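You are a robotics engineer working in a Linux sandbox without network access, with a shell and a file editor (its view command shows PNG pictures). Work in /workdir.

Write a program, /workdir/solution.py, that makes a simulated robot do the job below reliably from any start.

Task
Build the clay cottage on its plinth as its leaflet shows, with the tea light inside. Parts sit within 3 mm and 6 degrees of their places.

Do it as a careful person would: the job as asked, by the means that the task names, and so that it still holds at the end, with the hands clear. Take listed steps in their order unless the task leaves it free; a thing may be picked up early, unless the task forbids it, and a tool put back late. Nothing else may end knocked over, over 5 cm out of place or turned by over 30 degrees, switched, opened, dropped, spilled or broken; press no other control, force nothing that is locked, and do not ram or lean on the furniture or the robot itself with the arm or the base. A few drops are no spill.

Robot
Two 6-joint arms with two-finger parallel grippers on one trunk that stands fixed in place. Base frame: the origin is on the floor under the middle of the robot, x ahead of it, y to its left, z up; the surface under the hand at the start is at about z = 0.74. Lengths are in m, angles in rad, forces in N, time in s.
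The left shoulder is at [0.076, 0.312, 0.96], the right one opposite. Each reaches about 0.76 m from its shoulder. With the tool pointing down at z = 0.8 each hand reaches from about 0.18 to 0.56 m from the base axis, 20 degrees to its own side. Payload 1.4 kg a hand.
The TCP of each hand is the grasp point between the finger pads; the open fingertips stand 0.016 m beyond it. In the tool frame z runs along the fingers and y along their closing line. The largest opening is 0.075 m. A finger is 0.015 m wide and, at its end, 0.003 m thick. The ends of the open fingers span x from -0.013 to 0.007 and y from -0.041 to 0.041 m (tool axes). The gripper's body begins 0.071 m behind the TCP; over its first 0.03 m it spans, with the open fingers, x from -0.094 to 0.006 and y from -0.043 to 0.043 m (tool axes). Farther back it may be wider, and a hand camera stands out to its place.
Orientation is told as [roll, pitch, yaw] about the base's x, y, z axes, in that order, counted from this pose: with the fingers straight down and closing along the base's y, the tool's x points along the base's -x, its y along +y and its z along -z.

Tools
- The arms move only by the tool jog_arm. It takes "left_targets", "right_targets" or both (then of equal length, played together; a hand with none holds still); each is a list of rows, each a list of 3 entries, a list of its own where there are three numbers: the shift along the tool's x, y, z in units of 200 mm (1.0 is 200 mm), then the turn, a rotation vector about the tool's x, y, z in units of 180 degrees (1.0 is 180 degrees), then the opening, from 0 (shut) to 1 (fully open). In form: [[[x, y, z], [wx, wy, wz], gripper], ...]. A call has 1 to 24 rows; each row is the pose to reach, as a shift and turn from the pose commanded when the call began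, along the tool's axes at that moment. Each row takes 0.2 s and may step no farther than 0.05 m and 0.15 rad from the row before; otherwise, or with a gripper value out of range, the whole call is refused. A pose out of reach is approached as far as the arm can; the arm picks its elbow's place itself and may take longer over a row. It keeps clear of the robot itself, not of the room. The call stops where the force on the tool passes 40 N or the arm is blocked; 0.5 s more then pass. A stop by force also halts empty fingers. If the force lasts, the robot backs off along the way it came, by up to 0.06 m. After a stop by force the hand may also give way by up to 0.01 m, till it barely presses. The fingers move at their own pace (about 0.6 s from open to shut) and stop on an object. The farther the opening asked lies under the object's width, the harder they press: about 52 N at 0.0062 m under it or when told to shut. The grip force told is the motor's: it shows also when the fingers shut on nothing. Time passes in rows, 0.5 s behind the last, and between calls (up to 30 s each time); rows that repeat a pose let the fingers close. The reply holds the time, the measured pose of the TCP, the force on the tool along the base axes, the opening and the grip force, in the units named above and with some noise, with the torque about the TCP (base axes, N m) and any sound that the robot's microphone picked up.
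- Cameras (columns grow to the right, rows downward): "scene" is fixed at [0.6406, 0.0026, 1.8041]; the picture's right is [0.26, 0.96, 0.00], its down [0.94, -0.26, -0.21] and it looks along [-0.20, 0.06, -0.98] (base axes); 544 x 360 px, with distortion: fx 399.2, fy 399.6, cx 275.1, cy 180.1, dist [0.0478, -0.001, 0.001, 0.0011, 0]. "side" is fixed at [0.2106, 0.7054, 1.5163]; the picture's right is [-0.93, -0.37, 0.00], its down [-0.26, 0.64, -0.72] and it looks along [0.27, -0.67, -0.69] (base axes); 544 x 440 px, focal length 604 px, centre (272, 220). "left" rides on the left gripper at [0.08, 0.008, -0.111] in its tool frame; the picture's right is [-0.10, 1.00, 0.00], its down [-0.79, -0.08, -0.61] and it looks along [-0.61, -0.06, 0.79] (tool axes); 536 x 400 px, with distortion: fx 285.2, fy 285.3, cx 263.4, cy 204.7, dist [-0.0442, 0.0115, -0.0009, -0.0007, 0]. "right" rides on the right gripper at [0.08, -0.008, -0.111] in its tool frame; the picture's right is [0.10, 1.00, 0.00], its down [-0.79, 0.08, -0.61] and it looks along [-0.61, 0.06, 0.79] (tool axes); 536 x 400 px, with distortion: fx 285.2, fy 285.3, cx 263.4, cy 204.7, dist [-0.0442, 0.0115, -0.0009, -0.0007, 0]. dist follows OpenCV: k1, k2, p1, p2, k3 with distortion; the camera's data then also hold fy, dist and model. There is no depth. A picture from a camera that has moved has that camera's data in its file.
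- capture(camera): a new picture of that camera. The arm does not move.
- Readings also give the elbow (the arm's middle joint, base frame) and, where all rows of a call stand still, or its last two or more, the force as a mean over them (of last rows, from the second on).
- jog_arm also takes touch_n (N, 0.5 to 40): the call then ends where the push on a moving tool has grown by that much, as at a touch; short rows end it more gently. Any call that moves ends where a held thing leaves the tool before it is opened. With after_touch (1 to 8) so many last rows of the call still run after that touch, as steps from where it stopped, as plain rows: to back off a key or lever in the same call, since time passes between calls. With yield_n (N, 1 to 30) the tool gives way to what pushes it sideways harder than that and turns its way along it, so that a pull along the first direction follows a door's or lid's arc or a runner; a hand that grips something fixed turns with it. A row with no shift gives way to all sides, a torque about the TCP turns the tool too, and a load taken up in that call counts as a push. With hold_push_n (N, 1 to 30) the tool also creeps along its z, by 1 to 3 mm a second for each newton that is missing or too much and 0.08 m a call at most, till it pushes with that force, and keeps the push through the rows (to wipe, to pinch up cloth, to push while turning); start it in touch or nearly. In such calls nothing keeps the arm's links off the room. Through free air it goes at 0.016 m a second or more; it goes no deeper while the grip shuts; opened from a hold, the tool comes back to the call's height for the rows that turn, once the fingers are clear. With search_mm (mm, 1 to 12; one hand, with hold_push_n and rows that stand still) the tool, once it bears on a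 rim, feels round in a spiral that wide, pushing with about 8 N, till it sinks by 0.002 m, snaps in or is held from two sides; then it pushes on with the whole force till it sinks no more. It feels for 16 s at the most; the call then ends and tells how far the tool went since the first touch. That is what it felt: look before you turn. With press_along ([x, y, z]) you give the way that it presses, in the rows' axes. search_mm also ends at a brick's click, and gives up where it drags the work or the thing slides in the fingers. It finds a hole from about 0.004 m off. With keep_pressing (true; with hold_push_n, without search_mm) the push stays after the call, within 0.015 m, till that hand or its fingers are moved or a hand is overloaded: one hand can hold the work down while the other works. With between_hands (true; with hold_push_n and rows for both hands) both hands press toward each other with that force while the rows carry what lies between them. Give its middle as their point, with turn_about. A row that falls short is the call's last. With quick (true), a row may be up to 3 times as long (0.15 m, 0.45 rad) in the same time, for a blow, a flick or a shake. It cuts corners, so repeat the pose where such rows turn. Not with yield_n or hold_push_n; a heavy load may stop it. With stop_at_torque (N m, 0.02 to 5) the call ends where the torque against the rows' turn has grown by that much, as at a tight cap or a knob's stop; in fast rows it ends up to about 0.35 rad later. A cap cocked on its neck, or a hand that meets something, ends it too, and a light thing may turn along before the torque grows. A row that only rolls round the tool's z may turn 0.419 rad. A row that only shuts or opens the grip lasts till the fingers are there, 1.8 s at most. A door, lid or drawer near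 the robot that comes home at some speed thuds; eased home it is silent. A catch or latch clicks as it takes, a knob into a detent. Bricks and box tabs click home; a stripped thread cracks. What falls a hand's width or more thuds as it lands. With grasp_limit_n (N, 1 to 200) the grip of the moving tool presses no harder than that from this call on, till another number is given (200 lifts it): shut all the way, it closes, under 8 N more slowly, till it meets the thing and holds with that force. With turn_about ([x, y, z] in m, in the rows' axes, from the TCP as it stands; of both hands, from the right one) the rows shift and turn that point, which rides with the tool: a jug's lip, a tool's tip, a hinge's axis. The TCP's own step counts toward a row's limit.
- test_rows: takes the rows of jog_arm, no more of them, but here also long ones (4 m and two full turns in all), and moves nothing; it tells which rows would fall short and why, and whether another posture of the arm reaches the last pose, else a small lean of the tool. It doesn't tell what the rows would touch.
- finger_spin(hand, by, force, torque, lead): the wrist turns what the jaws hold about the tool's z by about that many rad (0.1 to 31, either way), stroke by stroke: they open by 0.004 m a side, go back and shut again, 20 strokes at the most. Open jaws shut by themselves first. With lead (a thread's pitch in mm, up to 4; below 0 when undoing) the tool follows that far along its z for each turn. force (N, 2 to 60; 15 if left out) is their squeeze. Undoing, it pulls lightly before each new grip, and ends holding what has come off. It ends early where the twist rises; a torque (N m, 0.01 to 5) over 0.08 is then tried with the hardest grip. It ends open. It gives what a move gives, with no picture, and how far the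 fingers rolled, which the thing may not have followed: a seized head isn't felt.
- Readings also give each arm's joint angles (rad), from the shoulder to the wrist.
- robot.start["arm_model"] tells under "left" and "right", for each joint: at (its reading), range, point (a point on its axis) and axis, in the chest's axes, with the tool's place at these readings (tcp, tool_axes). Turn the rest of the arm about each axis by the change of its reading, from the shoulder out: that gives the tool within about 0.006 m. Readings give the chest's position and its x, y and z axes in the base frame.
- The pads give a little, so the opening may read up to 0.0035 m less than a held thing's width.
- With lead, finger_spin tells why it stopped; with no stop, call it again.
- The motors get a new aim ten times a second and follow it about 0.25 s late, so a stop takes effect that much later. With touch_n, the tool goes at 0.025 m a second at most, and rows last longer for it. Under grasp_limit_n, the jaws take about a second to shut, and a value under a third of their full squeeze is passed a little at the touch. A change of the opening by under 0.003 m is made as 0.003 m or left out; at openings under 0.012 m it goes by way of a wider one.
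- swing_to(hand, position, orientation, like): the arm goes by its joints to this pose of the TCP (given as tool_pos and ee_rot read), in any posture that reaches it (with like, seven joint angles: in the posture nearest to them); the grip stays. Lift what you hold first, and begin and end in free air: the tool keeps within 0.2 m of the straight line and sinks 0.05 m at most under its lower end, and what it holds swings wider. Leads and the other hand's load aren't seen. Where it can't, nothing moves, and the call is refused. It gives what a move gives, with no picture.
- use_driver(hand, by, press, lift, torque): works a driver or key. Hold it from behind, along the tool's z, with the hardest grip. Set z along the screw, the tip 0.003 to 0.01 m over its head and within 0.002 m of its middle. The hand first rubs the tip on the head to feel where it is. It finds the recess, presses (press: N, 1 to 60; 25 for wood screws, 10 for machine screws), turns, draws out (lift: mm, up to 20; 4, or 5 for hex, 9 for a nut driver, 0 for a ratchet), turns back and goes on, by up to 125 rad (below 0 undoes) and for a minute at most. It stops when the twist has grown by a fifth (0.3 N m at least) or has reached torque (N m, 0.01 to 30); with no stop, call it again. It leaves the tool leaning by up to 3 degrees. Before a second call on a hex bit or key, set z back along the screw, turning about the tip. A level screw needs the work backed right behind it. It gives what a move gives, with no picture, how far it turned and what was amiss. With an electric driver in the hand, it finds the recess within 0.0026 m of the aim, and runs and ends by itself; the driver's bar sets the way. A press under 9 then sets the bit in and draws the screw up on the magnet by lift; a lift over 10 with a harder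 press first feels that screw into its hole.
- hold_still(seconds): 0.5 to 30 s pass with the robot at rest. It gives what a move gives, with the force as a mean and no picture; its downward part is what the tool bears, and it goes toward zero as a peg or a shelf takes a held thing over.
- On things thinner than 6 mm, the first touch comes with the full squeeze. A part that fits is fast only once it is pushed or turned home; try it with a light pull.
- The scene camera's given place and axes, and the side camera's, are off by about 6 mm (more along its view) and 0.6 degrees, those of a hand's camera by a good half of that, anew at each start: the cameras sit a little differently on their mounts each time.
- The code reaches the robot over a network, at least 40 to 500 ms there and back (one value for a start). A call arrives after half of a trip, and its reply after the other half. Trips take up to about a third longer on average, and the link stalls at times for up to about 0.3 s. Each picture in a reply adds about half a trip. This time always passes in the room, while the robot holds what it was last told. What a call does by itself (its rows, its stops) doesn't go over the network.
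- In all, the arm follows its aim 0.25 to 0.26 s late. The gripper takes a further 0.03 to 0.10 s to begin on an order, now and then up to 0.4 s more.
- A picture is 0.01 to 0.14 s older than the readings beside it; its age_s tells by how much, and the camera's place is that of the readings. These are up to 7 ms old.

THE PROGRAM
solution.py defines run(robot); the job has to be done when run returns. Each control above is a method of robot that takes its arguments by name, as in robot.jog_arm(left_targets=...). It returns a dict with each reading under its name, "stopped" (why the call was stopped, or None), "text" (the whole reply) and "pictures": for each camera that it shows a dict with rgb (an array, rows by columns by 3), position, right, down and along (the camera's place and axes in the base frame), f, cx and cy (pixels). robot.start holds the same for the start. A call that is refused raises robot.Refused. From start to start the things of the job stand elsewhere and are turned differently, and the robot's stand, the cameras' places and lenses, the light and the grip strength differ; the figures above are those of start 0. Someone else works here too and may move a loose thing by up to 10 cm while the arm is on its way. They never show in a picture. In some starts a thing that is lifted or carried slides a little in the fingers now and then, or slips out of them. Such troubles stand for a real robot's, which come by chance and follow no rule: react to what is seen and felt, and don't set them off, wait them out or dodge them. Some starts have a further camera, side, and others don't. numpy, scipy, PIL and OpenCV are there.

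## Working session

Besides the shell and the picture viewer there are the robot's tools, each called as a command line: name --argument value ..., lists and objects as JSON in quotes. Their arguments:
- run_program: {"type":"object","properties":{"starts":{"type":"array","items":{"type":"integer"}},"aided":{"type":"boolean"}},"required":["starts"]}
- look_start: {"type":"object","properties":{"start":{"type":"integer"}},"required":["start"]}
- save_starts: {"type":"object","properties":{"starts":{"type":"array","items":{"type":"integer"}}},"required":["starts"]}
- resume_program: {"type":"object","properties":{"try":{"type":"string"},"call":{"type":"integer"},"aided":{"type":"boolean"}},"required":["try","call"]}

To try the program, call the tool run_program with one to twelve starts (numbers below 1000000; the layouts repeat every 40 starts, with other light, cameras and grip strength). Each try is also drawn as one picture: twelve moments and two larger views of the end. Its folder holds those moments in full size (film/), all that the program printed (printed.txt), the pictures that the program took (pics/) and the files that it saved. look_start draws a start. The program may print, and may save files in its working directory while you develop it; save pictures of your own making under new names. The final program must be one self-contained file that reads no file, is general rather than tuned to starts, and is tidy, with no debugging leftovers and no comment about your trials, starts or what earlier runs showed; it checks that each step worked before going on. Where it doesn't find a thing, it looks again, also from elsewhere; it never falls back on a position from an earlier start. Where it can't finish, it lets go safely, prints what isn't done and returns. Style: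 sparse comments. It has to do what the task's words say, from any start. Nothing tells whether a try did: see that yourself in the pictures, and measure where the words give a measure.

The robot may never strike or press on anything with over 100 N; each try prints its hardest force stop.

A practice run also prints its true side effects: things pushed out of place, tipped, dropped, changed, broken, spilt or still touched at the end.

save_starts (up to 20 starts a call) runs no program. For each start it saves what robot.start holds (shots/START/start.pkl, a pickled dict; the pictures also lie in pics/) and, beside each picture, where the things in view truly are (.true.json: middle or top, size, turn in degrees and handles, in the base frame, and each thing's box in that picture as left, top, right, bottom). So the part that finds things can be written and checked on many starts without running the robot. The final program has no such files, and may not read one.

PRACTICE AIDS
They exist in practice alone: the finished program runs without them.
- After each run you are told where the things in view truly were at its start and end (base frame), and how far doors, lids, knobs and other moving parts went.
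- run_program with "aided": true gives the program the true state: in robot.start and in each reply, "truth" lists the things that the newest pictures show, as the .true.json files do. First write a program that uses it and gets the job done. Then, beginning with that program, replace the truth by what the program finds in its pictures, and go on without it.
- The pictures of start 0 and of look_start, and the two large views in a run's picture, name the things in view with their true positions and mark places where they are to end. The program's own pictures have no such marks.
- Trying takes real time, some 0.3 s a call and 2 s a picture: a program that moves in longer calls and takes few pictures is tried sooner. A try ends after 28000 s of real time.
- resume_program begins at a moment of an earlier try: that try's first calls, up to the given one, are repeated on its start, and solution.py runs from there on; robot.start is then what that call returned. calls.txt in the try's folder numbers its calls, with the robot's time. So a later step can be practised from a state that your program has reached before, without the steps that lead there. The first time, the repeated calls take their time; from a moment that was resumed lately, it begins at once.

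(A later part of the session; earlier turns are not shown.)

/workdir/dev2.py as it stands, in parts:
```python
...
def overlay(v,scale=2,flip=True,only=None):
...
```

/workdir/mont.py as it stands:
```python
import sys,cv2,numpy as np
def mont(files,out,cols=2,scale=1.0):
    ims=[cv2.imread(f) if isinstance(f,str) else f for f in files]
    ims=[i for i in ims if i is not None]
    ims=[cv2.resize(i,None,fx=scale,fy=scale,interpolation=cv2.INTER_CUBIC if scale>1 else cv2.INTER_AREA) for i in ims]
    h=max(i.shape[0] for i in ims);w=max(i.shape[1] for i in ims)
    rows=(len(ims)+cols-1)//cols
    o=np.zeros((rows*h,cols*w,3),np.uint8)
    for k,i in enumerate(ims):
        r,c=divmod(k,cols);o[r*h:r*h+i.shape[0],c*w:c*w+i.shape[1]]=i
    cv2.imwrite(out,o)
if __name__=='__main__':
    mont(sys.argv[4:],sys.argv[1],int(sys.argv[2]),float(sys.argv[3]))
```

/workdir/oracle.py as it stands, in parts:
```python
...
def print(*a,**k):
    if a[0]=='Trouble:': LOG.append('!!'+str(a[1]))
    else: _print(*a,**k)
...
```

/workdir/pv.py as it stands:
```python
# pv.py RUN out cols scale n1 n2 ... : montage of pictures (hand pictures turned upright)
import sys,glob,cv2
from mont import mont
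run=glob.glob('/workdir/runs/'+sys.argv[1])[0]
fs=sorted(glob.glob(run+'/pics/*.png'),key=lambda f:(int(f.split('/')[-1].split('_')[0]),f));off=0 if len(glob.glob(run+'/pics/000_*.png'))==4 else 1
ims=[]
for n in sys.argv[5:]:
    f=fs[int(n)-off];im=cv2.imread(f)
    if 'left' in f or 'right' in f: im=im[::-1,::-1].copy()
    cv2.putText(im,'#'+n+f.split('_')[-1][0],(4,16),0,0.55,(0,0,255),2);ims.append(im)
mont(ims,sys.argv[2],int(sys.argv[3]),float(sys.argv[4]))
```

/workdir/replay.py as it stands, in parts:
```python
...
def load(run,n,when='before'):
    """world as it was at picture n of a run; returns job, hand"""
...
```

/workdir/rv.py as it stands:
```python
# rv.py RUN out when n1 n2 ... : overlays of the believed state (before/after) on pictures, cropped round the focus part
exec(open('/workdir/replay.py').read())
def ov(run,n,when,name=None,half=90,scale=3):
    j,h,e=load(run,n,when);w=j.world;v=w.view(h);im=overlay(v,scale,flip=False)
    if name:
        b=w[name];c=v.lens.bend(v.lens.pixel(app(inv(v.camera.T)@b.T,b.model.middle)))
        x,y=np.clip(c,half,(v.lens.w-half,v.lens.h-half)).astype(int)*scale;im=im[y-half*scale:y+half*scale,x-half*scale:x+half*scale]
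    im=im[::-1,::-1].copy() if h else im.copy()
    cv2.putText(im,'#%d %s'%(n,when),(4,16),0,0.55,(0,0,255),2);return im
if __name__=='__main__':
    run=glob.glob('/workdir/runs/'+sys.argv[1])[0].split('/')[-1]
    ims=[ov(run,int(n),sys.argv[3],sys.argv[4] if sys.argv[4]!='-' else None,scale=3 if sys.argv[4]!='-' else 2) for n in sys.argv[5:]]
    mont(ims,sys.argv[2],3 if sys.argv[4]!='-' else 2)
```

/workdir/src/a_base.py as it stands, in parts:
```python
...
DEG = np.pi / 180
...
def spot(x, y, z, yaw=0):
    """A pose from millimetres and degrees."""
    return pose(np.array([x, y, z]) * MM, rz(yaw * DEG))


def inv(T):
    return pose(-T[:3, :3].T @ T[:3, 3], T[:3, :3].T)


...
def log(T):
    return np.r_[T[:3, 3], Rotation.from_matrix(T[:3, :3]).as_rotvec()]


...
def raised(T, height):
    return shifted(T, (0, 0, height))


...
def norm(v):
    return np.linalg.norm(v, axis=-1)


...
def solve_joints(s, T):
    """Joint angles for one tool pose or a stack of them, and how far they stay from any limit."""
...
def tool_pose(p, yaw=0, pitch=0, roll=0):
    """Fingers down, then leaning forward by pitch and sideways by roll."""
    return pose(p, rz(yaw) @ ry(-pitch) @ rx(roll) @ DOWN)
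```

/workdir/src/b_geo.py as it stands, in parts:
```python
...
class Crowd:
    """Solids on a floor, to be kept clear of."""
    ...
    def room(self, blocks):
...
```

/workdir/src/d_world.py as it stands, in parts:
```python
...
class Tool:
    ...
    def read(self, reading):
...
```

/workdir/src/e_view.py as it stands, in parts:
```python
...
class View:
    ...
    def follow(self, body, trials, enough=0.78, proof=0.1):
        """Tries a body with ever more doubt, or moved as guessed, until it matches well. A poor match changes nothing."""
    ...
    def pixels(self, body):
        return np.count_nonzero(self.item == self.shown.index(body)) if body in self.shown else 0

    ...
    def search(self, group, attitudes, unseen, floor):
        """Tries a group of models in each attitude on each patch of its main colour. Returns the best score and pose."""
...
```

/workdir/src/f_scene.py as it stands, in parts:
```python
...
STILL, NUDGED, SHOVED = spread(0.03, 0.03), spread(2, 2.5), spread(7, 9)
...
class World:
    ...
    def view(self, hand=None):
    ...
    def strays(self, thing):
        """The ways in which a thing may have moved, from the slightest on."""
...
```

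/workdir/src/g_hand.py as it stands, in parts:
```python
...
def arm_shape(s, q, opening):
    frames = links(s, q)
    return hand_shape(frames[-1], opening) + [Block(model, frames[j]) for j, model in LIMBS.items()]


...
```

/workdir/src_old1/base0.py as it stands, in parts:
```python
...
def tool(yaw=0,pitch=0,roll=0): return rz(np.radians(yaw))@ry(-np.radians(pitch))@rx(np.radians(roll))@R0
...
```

View /tmp/a.png

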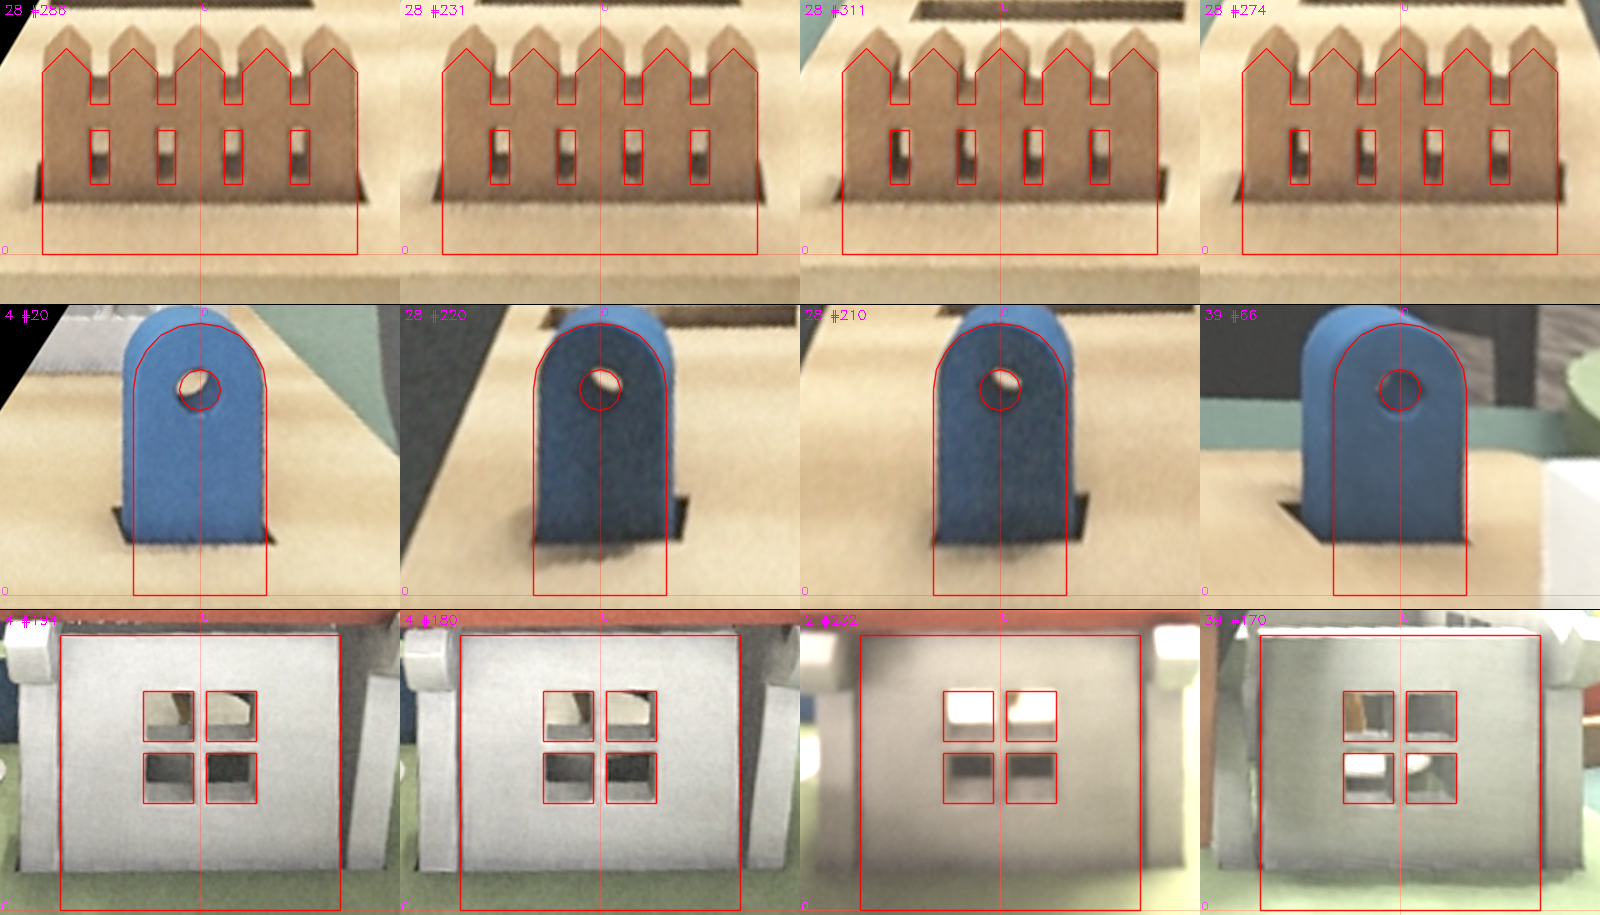

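```bash
cd /workdir && awk '/#6[2-9] |#7[0-2] /{p=1} /#73 /{p=0} p' runs/013_start28/log.txt | head -22| cut -c1-170; echo; awk '/#40 /{p=1} /#57 /{p=0} p' runs/013_start39/log.txt | cut -c1-170; python3 rv.py 013_start28 /tmp/a.png after - 64 66 && python3 rv.py 013_start39 /tmp/b.png after - 48 54 && python3 mont.py /tmp/a.png 1 0.8 /tmp/a.png /tmp/b.png
```

```text
 359   #62 R at[-0.6 -0.8 0.7 0.6 -0.1 -0.3]  PL:861/0.88/1.00 tea:116/0.91/0.99
 359   #63 L at[-0.4 -0.7 0.5 -0.1 0.1 -0.3] lag[-0.5  0.6 -5.7] PL:818/0.95/1.00 tea:159/0.94/0.99
 359 DONE tea light [-0.4 -0.7 0.5 -0.1 0.1 -0.3] True
 374   #64 L   PL:792/0.96/1.00 gW:230/0.80/0.82 SB:53/0.93/0.99
 374 GRASP window gable right cost 3.1 pitch 60 [612.  93. 744.] take [16. -0. 57.]
 383   #65 R to[-47.8 -5.0 -34.0 0.9 0.3 -0.4] lag[ 0.7 -2.7 -2.6] SB:79/0.96/1.00 gW:193/0.57/0.96 w1:227/0.49/0.59 fen:117/0.50/1.00
 385   #66 R to[-38.9 -1.9 -22.5 0.1 0.0 -0.2] lag[1.7 0.2 0. ] SB:83/1.00/1.00 gW:196/0.42/0.97 w1:231/0.48/0.62
 385 TROUBLE in grasp the window gable is not where it was
 387 LOCATE plinth True
 392   #67 R   PL:664/0.88/1.00
 392   found plinth [399. -44. 754.] -37
 392 LOCATE window gable True
 395   #68 L   SB:74/1.00/1.00 PL:511/0.95/1.00 gW:270/0.79/1.00
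 395   found window gable [612.  93. 744.] -103
 407   #69 L   PL:722/0.93/1.00 gW:356/0.88/0.91 SB:34/1.00/1.00
 407 GRASP window gable right cost 3.2 pitch 60 [612.  93. 744.] take [16. -0. 57.]
 411   #70 R to[-44.9 12.8 -37.3 -0.3 0.2 -0.5] lag[-1.5  1.1 -1.8] SB:83/1.00/1.00 gW:155/0.83/0.88
 412   #71 R to[-39.8 0.3 -22.0 0.1 -0.3 -0.4] lag[-0.4  1.6 -0.1] SB:83/0.99/1.00 gW:190/0.46/1.00 w1:229/0.47/0.51
 412 TROUBLE in grasp the window gable is not where it was
 415 LOCATE plinth True
 419   #72 R   PL:650/0.94/1.00
 419   found plinth [399. -44. 754.] -37

 217   #40 L at[-0.4 -0.5 0.5 0.4 0.0 -0.2]  PL:767/0.95/1.00 tea:134/0.93/0.98
 217 DONE tea light [-0.4 -0.5 0.5 0.4 0.0 -0.2] True
 217 SLIDE slotted board [590. 253.] -87 by [-85. -17.] 0
 217 GRASP door left cost 1.3 pitch 8 [538. 198. 744.] take [ 0.  0. 38.]
 235   #41 L to[-14.2 -2.3 -78.3 -0.1 -0.3 0.8] lag[-1.1 -1.6  0.2] SB:70/1.00/1.00 PL:595/0.95/1.00 door:84/0.90/0.98
 236   #42 L to[-6.1 0.5 -46.8 0.3 -1.2 1.3] lag[ 0.4 -1.8  0.4] SB:71/1.00/1.00 PL:521/0.97/1.00 door:72/0.90/0.96 MOVED door[0.7 -0.2 -1.8 0.2 0.9 1.1]
 238   #43 L to[-0.2 1.5 -23.4 -0.2 -0.9 0.1] lag[0.7 0.2 0.9] SB:65/1.00/1.00 PL:472/0.97/1.00 door:72/0.84/0.97
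 239   #44 L to[1.8 2.1 -1.7 -0.2 -0.7 -0.4] lag[2.  1.2 1.3] SB:52/1.00/1.00 PL:433/0.97/0.99 door:67/0.84/0.93
 240   #45 L to[0.7 -0.3 1.2 0.3 -0.6 0.0] lag[-0.4  0.1 -0.9] SB:50/0.96/1.00 PL:420/0.96/0.99 door:71/0.87/0.97
 241   gripped 6.0 of 7.0
 245   release
 250 LOCATE slotted board True
 254   #46 L   SB:122/1.00/1.00 PL:597/0.87/0.99 MOVED SB[4.2 7.4 0.1 0.0 -0.0 -5.7]
 254   found slotted board [514. 229. 753.] -93
 265   #47 R   PL:694/0.95/1.00 SB:263/0.99/1.00 gW:345/0.77/0.93 fen:161/0.49/1.00
 265 GRASP window gable left cost 0.6 pitch 31 [568. 173. 744.] take [ 0.  0. 68.]
 268   #48 L to[-23.5 -1.2 -49.0 -2.4 0.3 1.2] lag[1.5 1.4 5.3] SB:71/0.99/1.00 PL:775/0.95/1.00 gW:214/1.00/1.00 MOVED SB[0.4 2.0 0.1 -0.1 0.0 -0.0]
 268 TROUBLE in grasp a pose is out of the left arm's reach
 268 LOCATE plinth True
 274   #49 R   PL:826/0.91/1.00
 274   found plinth [407.   6. 754.] 157
 274 LOCATE window gable True
 279   #50 L   SB:56/1.00/1.00 gW:354/0.80/0.97 PL:69/0.94/1.00
 279   found window gable [570. 173. 744.] -93
 292   #51 R   PL:830/0.93/1.00 SB:261/0.95/1.00 gW:302/0.67/0.99 gD:270/0.51/0.97 fen:174/0.52/1.00
 292 GRASP window gable left cost 1.0 pitch 38 [570. 173. 744.] take [ 0.  0. 68.]
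 298   #52 L to[-27.4 -4.1 -35.1 -0.6 -0.3 0.2] lag[-1.8 -1.1 -3.7] SB:58/1.00/1.00 PL:768/0.95/1.00 gW:157/0.98/1.00
 299   #53 L to[-32.3 9.2 -44.5 -1.0 0.9 0.9] lag[-4.   0.4 -5.5] SB:65/0.97/0.97 PL:795/0.54/0.98 gW:151/0.90/1.00 r1:341/0.20/0.51 PB:183/0.41/0.72 tea:117/0.18/0.63 r2
 300   #54 L to[-6.0 -13.1 -33.3 -1.9 -0.7 0.8] lag[ 7.  -5.9 11.3] SB:63/0.79/0.97 PL:727/0.14/0.92 w2:216/0.53/0.82 gW:196/0.15/0.00 r1:339/0.04/0.03 PB:110/0.10/0.64 t
 300 TROUBLE in grasp the window gable is not where it was
 304 LOCATE plinth True
 308   #55 R   PL:837/0.92/1.00 SB:237/0.17/0.73 w2:195/0.29/0.35 w1:206/0.23/0.61 fen:149/0.36/0.94
 308   found plinth [408.   6. 754.] 157
 308 LOCATE window gable True
 313   #56 L   SB:62/0.98/1.00 PL:324/0.98/1.00 gW:374/0.87/0.99 MOVED SB[-20.7 -11.1 0.6 0.9 0.4 0.8] MOVED gW[-2.8 0.0 1.7 -10.4 -0.6 -0.3]
 313   found window gable [569. 171. 743.] -93
 313 SLIDE slotted board [516. 227.] -93 by [-84. -15.] 0
 313 GRASP wall 2 left cost 1.0 pitch 16 [514. 175. 743.] take [ 0.  0. 45.]
```

```bash
cd /workdir && cat > /tmp/d.py <<'EOF'
exec(open('/workdir/replay.py').read())
for n in (48,52,53,54):
    j,h,e=load('013_start39',n,'after');w=j.world
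    print(n,'q',h.tool.q,'read',h.tool.reading,'T',h.T[:3,3])
    g=w['window gable']
    for pitch in (30,37.5):
      for sg in (1,-1):
        for yaw in (0,180):
          T=g.T@spot(0,0,68,yaw)@tool_pose((0,0,0),pitch=sg*pitch*DEG)
          if norm(log(inv(T)@h.T)[3:])<0.1: print('  ',pitch,[ (solve_joints(h.s,raised(T,z))[0].round(2),round(solve_joints(h.s,raised(T,z))[1],2)) for z in (0,0.022,0.045)])
EOF
python3 /tmp/d.py; python3 pv.py 013_start39 /tmp/a.png 3 1 48 52 53 54 55 56
```

```text
48 q [ 0.15   1.122  0.564  1.375  1.048 -1.467] read [ 0.117  1.12   0.571  1.451  1.061 -1.354] T [0.57  0.177 0.866]
   30 [(array([ 0.16,  1.22,  0.59,  1.3 ,  1.04, -1.46]), np.float64(0.15)), (array([ 0.16,  1.23,  0.48,  1.4 ,  1.04, -1.46]), np.float64(0.04)), (array([ 0.16,  1.3 ,  0.24,  1.56,  1.04, -1.46]), np.float64(-0.2))]
52 q [ 0.124  1.122  0.632  1.333  0.924 -1.485] read [ 0.087  1.116  0.643  1.405  0.939 -1.371] T [0.567 0.171 0.856]
   37.5 [(array([ 0.12,  1.19,  0.68,  1.23,  0.93, -1.49]), np.float64(0.24)), (array([ 0.12,  1.18,  0.6 ,  1.32,  0.93, -1.49]), np.float64(0.16)), (array([ 0.12,  1.21,  0.46,  1.44,  0.93, -1.49]), np.float64(0.02))]
53 q [ 0.121  1.222  0.413  1.456  0.921 -1.486] read [ 0.085  1.228  0.442  1.534  0.941 -1.375] T [0.573 0.171 0.862]
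   37.5 [(array([ 0.12,  1.15,  0.78,  1.18,  0.9 , -1.48]), np.float64(0.34)), (array([ 0.12,  1.13,  0.72,  1.26,  0.9 , -1.48]), np.float64(0.28)), (array([ 0.12,  1.13,  0.63,  1.35,  0.9 , -1.48]), np.float64(0.19))]
54 q [ 0.123  1.1    0.759  1.211  0.881 -1.482] read [ 0.087  1.091  0.778  1.282  0.897 -1.371] T [0.567 0.165 0.838]
   37.5 [(array([ 0.16,  1.34,  0.4 ,  1.35,  0.89, -1.45]), np.float64(-0.04)), (array([ 0.16,  1.37,  0.24,  1.47,  0.89, -1.45]), np.float64(-0.2)), (array([ 0.16,  1.33,  0.24,  1.52,  0.89, -1.45]), np.float64(-0.2))]
```

View /tmp/a.png

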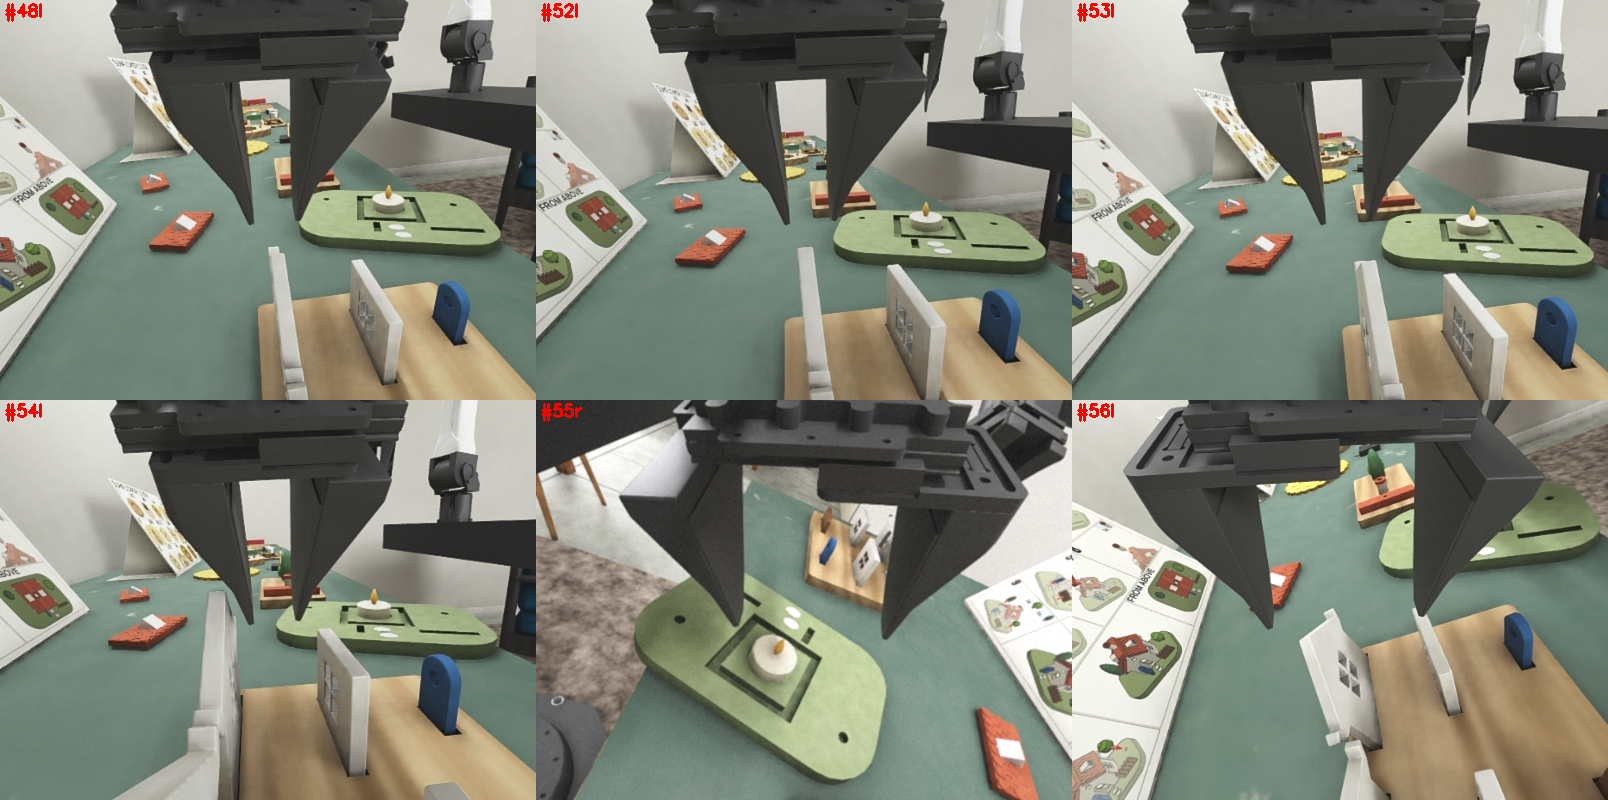

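```bash
cd /workdir && cat > /tmp/d.py <<'EOF'
exec(open('/workdir/replay.py').read())
def step(run,n):
    j,h,e=load(run,n,'before');w=j.world;q0=h.tool.reading.copy();v=w.view(h);print('dq',(h.tool.reading-q0)*1e3,'age',w.robot.pic.get('age_s'))
    im=overlay(v,2)
    focus=[w[x] for x in e['focus'] if x];held=[x.held for x in w.hands]
    for t in sorted(filter(v.pixels,w.things.values()),key=lambda t:(t in held,-v.pixels(t))):
        T0=h.camera.T;L=t.local;m=v.follow(t,w.strays(t) if t in focus or t in held else [(STILL,)])
        print('%14s'%t.name,m.edges,'%.2f %.2f'%(m.fit,m.fill),'cam',(log(inv(T0)@h.camera.T)*[1e3,1e3,1e3,57,57,57]).round(1),'local',(log(inv(L)@t.local)*[1e3,1e3,1e3,57,57,57]).round(1))
    return im,overlay(v,2)
if __name__=='__main__':
    mont(step(glob.glob('/workdir/runs/'+sys.argv[1])[0].split('/')[-1],int(sys.argv[2])),'/tmp/a.png',2,0.8)
EOF
cp /tmp/d.py step.py; python3 step.py 013_start39 53
```

```text
dq [ -1.16   22.357 -40.119  24.344  -0.125  -0.503] age 0.016
 slotted board 65 0.97 0.97 cam [ 3.3  8.3 -2.  -0.1  0.4  1.4] local [ -1.1 -12.2  -2.4  -1.3   0.8   0. ]
        plinth 795 0.54 0.98 cam [0. 0. 0. 0. 0. 0.] local [0. 0. 0. 0. 0. 0.]
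        wall 2 210 0.86 0.80 cam [ 0.5  1.  -0.3  0.   0.   0.2] local [ 0.  -0.1 -0.  -0.1 -0.  -0. ]
  window gable 151 0.90 1.00 cam [ 0.1  0.2 -0.  -0.   0.   0. ] local [ 3.7 -0.5 -1.2  0.1 -1.4  0.6]
          door 76 0.92 0.99 cam [ 0.   0.1 -0.   0.   0.   0. ] local [ 0.1 -0.  -0.   0.  -0.1 -0. ]
        roof 1 341 0.20 0.51 cam [0. 0. 0. 0. 0. 0.] local [0. 0. 0. 0. 0. 0.]
     peg board 183 0.41 0.72 cam [0. 0. 0. 0. 0. 0.] local [0. 0. 0. 0. 0. 0.]
     tea light 117 0.18 0.63 cam [0. 0. 0. 0. 0. 0.] local [0. 0. 0. 0. 0. 0.]
 doorway gable 0 0.00 0.00 cam [0. 0. 0. 0. 0. 0.] local [0. 0. 0. 0. 0. 0.]
        roof 2 272 0.23 0.46 cam [0. 0. 0. 0. 0. 0.] local [0. 0. 0. 0. 0. 0.]
         ridge 145 0.70 0.93 cam [ 1.1  0.8 -0.6 -0.2  0.3  0.3] local [-0. -0. -0.  0. -0. -0.]
    round tree 0 0.00 0.00 cam [0. 0. 0. 0. 0. 0.] local [0. 0. 0. 0. 0. 0.]
```

```bash
cd /workdir && grep -h "TEXT" runs/013*/log.txt | sed 's/[0-9.]\+/N/g' | cut -c1-150 | sort | uniq -c | sort -rn | head -12; grep -m1 -h "TEXT" runs/013_start12/log.txt; cat > /tmp/d.py <<'EOF'
exec(open('/workdir/replay.py').read())
import re
for d in sorted(glob.glob('runs/013*')):
    run=d[5:];flag=0;last=-99
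    for l in open(d+'/log.txt'):
        if 'other arm' in l: flag=1
        m=re.search(r'#(\d+) [LR]',l)
        if m and flag:
            n=int(m.group(1));flag=0
            if n-last<30: continue
            last=n;j,h,e=load(run,n,'after');A,B=[arm_shape(x.s,x.tool.reading,x.opening) for x in j.hands]
            R=np.array([[Crowd([a],0).room([b]) for b in B] for a in A])*1e3;k=np.unravel_index(R.argmin(),R.shape)
            print(run,n,'room %.0f'%R.min(),[['grip','wrist','upper','fore','j4'][i] for i in k])
EOF
python3 /tmp/d.py
```

```text
    126 N TEXT None ['right hand out of reach, approached as far as the arm can: row N (row N: the arm would meet the other arm; short by N m and N rad)', "ri
     30  N TEXT None ['right hand out of reach, approached as far as the arm can: row N (row N: the arm would meet the other arm; short by N m and N rad)', "r
      5  N TEXT stopped in row N (left hand): the force on the tool passed its limit at N N (the readings are from after the stop); the commanded pose is now 
      3  N TEXT None ['left hand out of reach, approached as far as the arm can: row N (row N: the arm would meet the other arm; short by N m and N rad)', "le
      1 N TEXT stopped in row N (left hand): the arm was blocked; the commanded pose is now the measured one ["left joints allow a turn about the tool's z of:
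      1 N TEXT None ['left hand out of reach, approached as far as the arm can: row N (row N: the arm would meet the other arm; short by N m and N rad)', "lef
      1 N TEXT None ["left hand out of reach, approached as far as the arm can: row N (row N: the arm can't take that pose from this posture; short by N m and
      1  N TEXT None ["left hand out of reach, approached as far as the arm can: row N (row N: the arm would meet the robot's body; short by N m and N rad)", 
 563 TEXT None ['right hand out of reach, approached as far as the arm can: row 14 (row 14: the arm would meet the other arm; short by 0.028 m and 0.052 rad)', "right joints allow a turn about the tool's z of: [0.175, 0.0]"]
013_start12 146 room 34 ['upper', 'wrist']
013_start12 308 room 23 ['grip', 'wrist']
013_start12 338 room 23 ['grip', 'wrist']
013_start12 368 room 24 ['wrist', 'wrist']
013_start12 400 room 24 ['wrist', 'wrist']
013_start12 430 room 24 ['wrist', 'wrist']
013_start12 460 room 24 ['wrist', 'wrist']
013_start12 492 room 24 ['wrist', 'wrist']
013_start12 522 room 24 ['wrist', 'wrist']
013_start12 552 room 24 ['grip', 'wrist']
013_start12 586 room 25 ['grip', 'wrist']
013_start28 41 room 40 ['grip', 'grip']
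013_start38 150 room -17 ['wrist', 'grip']
013_start39 329 room 25 ['wrist', 'wrist']
013_start39 359 room 34 ['grip', 'wrist']
013_start4 265 room 27 ['grip', 'wrist']
```

```bash
cd /workdir && awk '/PLACE chimney/{p=1} p' runs/013_start2/log.txt | head -36 | cut -c1-175; echo; awk '/PLACE fence/{p=1} p' runs/013_start39/log.txt | head -14 | cut -c1-175
```

```text
 757 PLACE chimney in hand [-0.4 -0.3 -0.6 -0.2 0.7 0.0] pitch 7
 763   #274 L at[2.9 1.6 39.9 -0.1 0.1 0.0]  PL:125/0.92/0.99 chi:50/0.83/1.00
 763   #275 R at[3.0 2.5 39.5 -0.4 -0.1 0.0] lag[-0.3 -1.3  0. ] PL:278/0.92/1.00 chi:83/0.75/0.88 MOVED rid[-2.6 -0.1 -0.7 -0.3 6.3 -0.6]
 765   #276 L at[-1.3 -0.3 22.1 -4.5 -2.9 -0.2]  rid:225/0.30/1.00 PL:126/0.91/1.00 chi:45/0.85/0.98
 765   #277 R at[-1.2 0.2 21.6 -4.6 -3.2 -0.3] lag[0.1 0.8 1.4] PL:287/0.88/1.00 chi:84/0.82/0.90
 767   #278 L at[1.1 1.3 10.9 -5.5 -3.5 -0.4]  rid:222/0.30/1.00 PL:126/0.90/0.99 chi:46/0.76/0.95
 767   #279 R at[1.3 1.5 10.4 -5.7 -3.8 -0.4] lag[ 0.4 -0.5  0.5] PL:287/0.95/1.00 chi:82/0.87/0.91
 770   #280 L at[2.0 0.4 0.7 -5.6 -3.2 -0.4]  rid:195/0.50/1.00 PL:126/0.90/1.00 chi:40/0.95/0.96
 770   #281 R at[1.6 0.9 0.2 -5.7 -3.2 -0.4] lag[ 0.6 -0.9  5.7] PL:285/0.95/1.00 chi:83/0.83/0.92
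 770   release
 774   #282 L at[1.5 0.7 -0.9 -2.5 -0.9 -0.4]  rid:197/0.46/1.00 PL:127/0.92/1.00 chi:132/0.82/0.87 MOVED chi[-0.2 -0.1 -1.1 3.2 2.3 -0.0]
 774   #283 R at[1.9 0.6 -0.5 -1.0 -0.2 -0.4] lag[ 0.9  0.1 -5.1] PL:322/0.96/1.00 chi:103/0.78/0.91
 774 DONE chimney [1.9 0.6 -0.5 -1.0 -0.2 -0.4] True
 780   #284 L at[-2.2 -1.3 -0.7 0.2 6.4 -0.2]  PL:196/0.85/0.99 rid:204/0.63/1.00
 780 GRASP ridge right cost 2.3 pitch 8 [395.   3. 823.] take [-0. -1. 25.]
 783   #285 R at[-1.4 -1.9 -0.7 0.0 5.4 0.9] lag[ 0.7 -1.   0.5] PL:240/0.93/1.00 rid:74/0.91/1.00
 784   #286 R at[-0.6 -1.7 -1.0 0.1 3.4 0.8] lag[-0.6 -0.4 -7. ] PL:248/0.94/1.00 rid:75/0.87/1.00 MOVED rid[0.8 0.1 -0.2 0.1 -2.0 -0.1]
 786   #287 R at[-0.2 -2.1 -0.5 -0.2 1.7 0.5] lag[-1.2  0.8 -1.9] PL:274/0.93/1.00 rid:73/0.82/1.00
 787   #288 R at[-0.2 -2.2 -0.3 -0.2 1.5 0.4] lag[-0.  -0.  -0.1] PL:307/0.92/1.00 rid:67/0.84/1.00
 788   gripped 21.1 of 22.0
 791   #289 R at[-5.3 -2.0 55.1 -0.8 2.1 0.9] lag[-1.5  0.1 -4.3] PL:245/0.94/1.00 rid:101/0.56/0.91
 791 PLACE ridge in hand [0.1 -0.0 0.2 -0.3 -0.2 -0.1] pitch 8
 792   #290 L at[-1.7 0.5 59.7 0.2 -1.0 0.2]  PL:198/0.79/0.99 chi:137/0.01/0.19 rid:163/0.81/0.98
 792   #291 R at[-0.9 0.3 59.6 0.2 -1.0 0.1] lag[-0.8 -0.  -1.4] PL:228/0.96/1.00 rid:91/0.60/0.90
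 794   #292 L at[-0.4 1.6 29.2 0.5 -1.0 0.1]  PL:199/0.80/0.99 rid:175/0.87/0.98
 794   #293 R at[-0.6 1.5 29.3 0.4 -1.0 0.1] lag[ 0.2 -0.1  5.2] PL:241/0.94/1.00 rid:127/0.55/0.90
 796   #294 L at[-0.2 1.0 14.3 -0.1 -0.4 0.0]  PL:197/0.80/0.99 r1:125/0.44/0.99 rid:183/0.68/0.99
 796   #295 R at[0.6 0.5 14.4 -0.2 -0.3 -0.0] lag[0.6 1.2 2.3] PL:263/0.93/1.00 rid:111/0.64/0.99
 799   #296 L at[0.2 0.2 -0.3 -0.2 -0.3 -0.0]  PL:197/0.74/0.99 rid:163/0.66/1.00
 799   #297 R at[1.1 -0.1 -0.3 -0.1 -0.3 -0.1] lag[0.5 0.1 3.6] PL:283/0.93/1.00 rid:95/0.69/1.00
 799   release
 804   #298 L at[1.0 -0.1 -0.7 -0.2 0.1 -0.0]  PL:197/0.80/0.99 rid:202/0.80/1.00
 804   #299 R at[9.3 1.3 -3.5 1.8 -20.7 -0.0] lag[2.  0.9 0.2] PL:247/0.95/1.00 rid:124/0.78/0.99 chi:105/0.30/0.85 MOVED rid[8.4 1.4 -2.8 2.0 -20.9 -0.0]
 804 DONE ridge [9.3 1.3 -3.5 1.8 -20.7 -0.0] False
 804 FETCH ridge [407.   4. 821.]
 822   #300 L at[2.2 1.7 -1.8 0.2 0.4 -0.1]  rid:201/0.78/0.99 PL:18/1.00/1.00 chi:127/0.55/0.83 MOVED rid[-6.1 0.5 4.1 -1.7 21.1 -0.1]

 670 PLACE fence in hand [-2.4 -0.2 -2.0 -0.0 1.3 0.2] pitch 45
 683   #157 R   PL:191/0.95/1.00 gD:228/0.50/0.96 fen:26/0.85/0.90 MOVED fen[-7.2 0.2 3.1 0.0 -0.1 -0.3]
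 683   #158 L  lag[-0.7 -1.5 -2.8] PL:179/0.92/0.98 gD:188/0.15/0.88 fen:65/0.83/1.00 MOVED fen[-1.1 -0.1 0.9 -0.2 -2.4 -0.1]
 685   #159 R at[1.6 -1.9 36.5 1.4 -2.3 -0.5]  PL:194/0.92/1.00 gD:224/0.30/0.96 fen:146/0.79/0.89 MOVED fen[1.5 1.1 2.7 1.5 -1.4 -0.3]
 685   #160 L at[2.1 -3.6 36.6 -0.6 -2.0 -0.5] lag[ 0.8 -4.  11.2] PL:433/0.86/0.99 fen:62/0.83/0.98 MOVED fen[-1.6 -0.9 -2.2 -1.7 0.4 0.3]
 687   #161 R at[2.0 -0.9 35.4 1.2 -2.2 -0.3]  PL:192/0.79/0.96 gW:149/0.20/0.12 gD:220/0.20/0.03 w2:104/0.55/0.35 fen:134/0.72/0.76 MOVED fen[1.1 0.7 2.5 1.0 -0.4 -0.2]
 687   #162 L at[1.7 -3.7 36.5 -0.6 -2.0 -0.7] lag[-0.5 -3.4 20.3] PL:430/0.86/1.00 fen:60/0.84/0.99 MOVED fen[-1.8 -0.7 -2.2 -1.3 0.7 0.2]
 689 TEXT stopped in row 2 (left hand): the force on the tool passed its limit at 44 N (the readings are from after the stop); the commanded pose is now the measured one ["lef
 689   #163 R at[0.9 -3.2 37.5 -0.3 -2.4 -0.4]  PL:194/0.80/0.96 gW:136/0.21/0.09 gD:233/0.20/0.02 w2:106/0.44/0.40 fen:151/0.58/0.73
 689   #164 L at[1.2 -3.4 36.6 -0.4 -1.9 -0.7] lag[ 0.6 -0.3 -0.2] PL:424/0.85/0.99 fen:66/0.82/1.00
 691   #165 R at[1.7 -2.0 35.5 1.6 -2.2 -0.7]  PL:194/0.77/0.96 gW:148/0.16/0.08 gD:227/0.16/0.01 w2:103/0.56/0.32 fen:142/0.70/0.79 MOVED fen[1.8 1.0 2.9 1.5 -0.6 -0.1]
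 691   #166 L at[1.8 -3.7 36.0 -0.0 -1.8 -0.6] lag[-0.8 -3.2 19.8] PL:443/0.84/1.00 fen:60/0.88/0.99 MOVED fen[-2.1 -1.0 -2.7 -1.3 0.9 0.1]
 693 TEXT stopped in row 2 (left hand): the force on the tool passed its limit at 44 N (the readings are from after the stop); the commanded pose is now the measured one ["lef
 693   #167 R at[0.4 -2.8 36.9 0.6 -2.2 -0.4]  PL:193/0.79/0.96 gW:136/0.20/0.08 gD:230/0.13/0.00 w2:114/0.49/0.35 fen:166/0.57/0.80
```

```bash
cd /workdir && grep -nE "GRASP|SLIDE|DONE|RELAY|TEXT|TROUB" runs/013_start28/log.txt | sed -n '26,36p;52,62p' | cut -c1-150;  awk '/#35[0-9] /{p=1} /#362 /{p=0} p' runs/013_start28/log.txt | cut -c1-170; python3 pv.py 013_start28 /tmp/a.png 3 1 355 356 357 358 375 376
```

```text
181: 574 GRASP window gable right cost 0.3 pitch 22 [427.  -9. 744.] take [ 0.  0. 68.]
210: 616 DONE window gable [-1.2 -0.0 0.0 -0.4 0.1 -0.1] True
211: 616 SLIDE slotted board [570. 156.] -103 by [-87.  -0.] 0
212: 616 GRASP door left cost 1.3 pitch 7 [505. 119. 745.] take [ 0.  0. 38.]
224: 668 GRASP doorway gable left cost 0.7 pitch 22 [563. 181. 744.] take [ 0.  0. 68.]
247: 709 DONE doorway gable [-0.1 -0.3 -0.2 -0.7 0.1 -0.3] True
249: 726 GRASP wall 2 left cost 2.0 pitch 30 [477. 101. 744.] take [ 0.  0. 52.]
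274: 768 DONE wall 2 [0.2 0.5 -0.4 0.4 -0.4 -0.5] True
275: 768 SLIDE slotted board [493. 150.] -109 by [62.  5.] 5
276: 768 GRASP door left cost 1.2 pitch 15 [424. 119. 745.] take [ 0.  0. 38.]
286: 791 RELAY wall 1
412: 995 GRASP wall 1 left cost 0.1 pitch 8 [391. 178. 740.] take [ 0.  0. 45.]
433:1021 DONE wall 1 [146.0 95.9 -6.3 -0.1 -0.4 -86.5] False
434:1021 RELAY wall 1
436:1029 GRASP wall 1 left cost 0.1 pitch 7 [390. 160. 740.] take [ 0.  0. 45.]
457:1057 DONE wall 1 [139.8 96.8 -6.4 -0.2 -0.6 -32.5] False
459:1078 GRASP wall 1 right cost 2.1 pitch 30 [385. 155. 740.] take [ 0.  0. 52.]
482:1120 DONE wall 1 [-1.0 -0.2 -0.4 -0.0 1.2 -0.3] True
484:1129 GRASP door left cost 0.5 pitch -1 [486. 116. 745.] take [ 0.  0. 38.]
498:1169 TEXT stopped in row 15 (left hand): the arm was blocked; the commanded pose is now the measured one ["left joints allow a turn about the tool
519:1191 TROUBLE in place the plinth is not where it was
520:1191 TROUBLE in recover a pose is out of the left arm's reach
1149   #350 L  lag[ 0.1 -0.4 -2.9] door:38/0.98/0.98
1149 PLACE door in hand [-1.1 0.1 -1.4 0.2 0.9 -0.2] pitch 0
1160   #351 R   PL:512/0.90/1.00 gD:313/0.25/0.92 door:50/0.96/0.88
1160   #352 L  lag[-0.5  0.9 -1.8] PL:331/0.85/1.00 gD:289/0.30/0.77 door:38/1.00/0.99
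1162   #353 R at[6.4 7.6 70.7 0.7 -1.8 1.8]  PL:510/0.90/1.00 door:47/0.87/0.95 MOVED door[0.1 0.5 2.7 0.6 -0.2 1.4]
1162   #354 L at[7.0 8.2 70.0 0.4 -1.4 0.5] lag[-2.9  8.8 44.4] PL:327/0.89/1.00 gD:304/0.28/0.91 door:38/1.00/0.98 MOVED door[0.2 -0.6 -1.8 -0.3 0.8 -1.2]
1165   #355 R at[5.1 9.2 68.9 0.5 -3.2 1.4]  PL:501/0.89/1.00 door:44/0.91/1.00 MOVED door[-0.6 0.6 2.4 0.7 -0.4 1.1]
1165   #356 L at[5.7 10.2 67.9 0.4 -3.2 0.2] lag[-5.1  8.2 53.8] PL:330/0.88/1.00 gD:293/0.26/0.87 door:37/1.00/0.99 MOVED door[0.8 -0.5 -2.1 -0.3 0.3 -1.2]
1169 TEXT stopped in row 15 (left hand): the arm was blocked; the commanded pose is now the measured one ["left joints allow a turn about the tool's z of: [0.698, -3.316]
1169   #357 R at[11.2 19.9 64.4 1.5 -6.6 1.8]  PL:501/0.87/1.00 gD:320/0.43/0.89 door:50/0.98/0.89 MOVED door[1.5 -0.8 -5.8 -0.6 -0.9 1.0]
1169   #358 L at[2.7 14.7 62.3 0.9 -6.6 1.7] lag[ 1.8 -7.7 -1.9] PL:347/0.80/1.00 gD:282/0.30/0.84 door:38/0.98/0.94 MOVED door[-2.1 0.6 3.2 0.5 -0.9 -0.1]
1172   #359 R at[5.9 15.5 64.7 1.3 -2.9 1.6]  PL:511/0.87/1.00 door:45/0.83/0.91 MOVED door[0.8 0.6 5.9 0.7 0.1 1.0]
1172   #360 L at[7.9 16.8 63.8 1.2 -1.5 0.2] lag[-9.3 13.2 46.8] PL:311/0.88/1.00 gD:307/0.22/0.86 door:37/1.00/0.98 MOVED door[0.0 -0.3 -3.3 -0.3 1.7 -1.6]
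1175   #361 R at[6.9 19.5 61.8 2.3 -2.3 1.9]  PL:508/0.87/1.00 door:46/0.85/0.99 MOVED door[-2.8 0.8 1.7 0.9 0.2 0.9]
```

View /tmp/a.png

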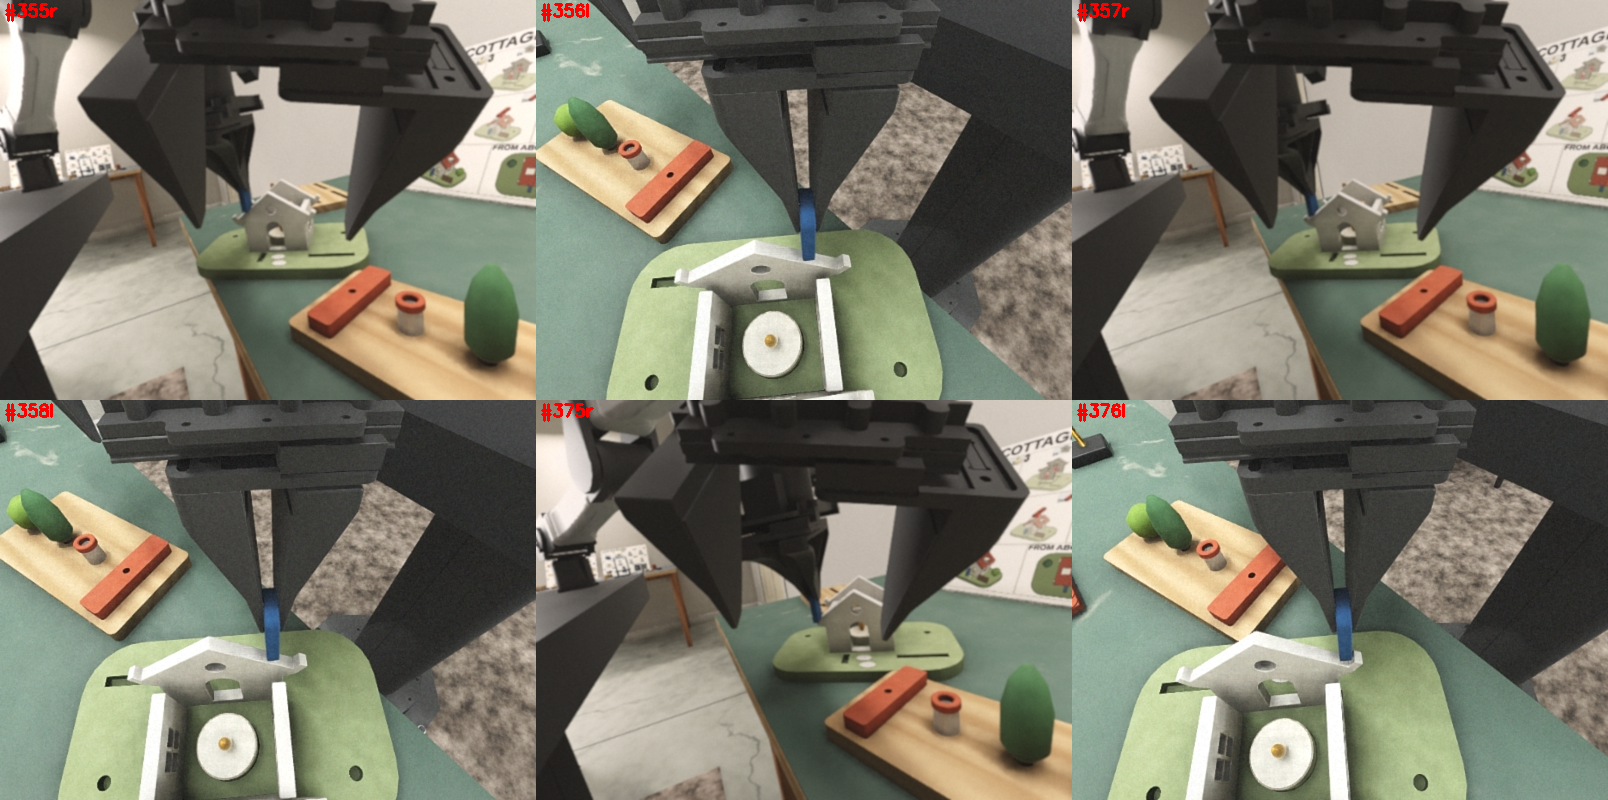

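```bash
cd /workdir && python3 pv.py 013_start39 /tmp/b.png 3 1 157 159 160 161 163 162 && echo ok
```

```text
ok
```

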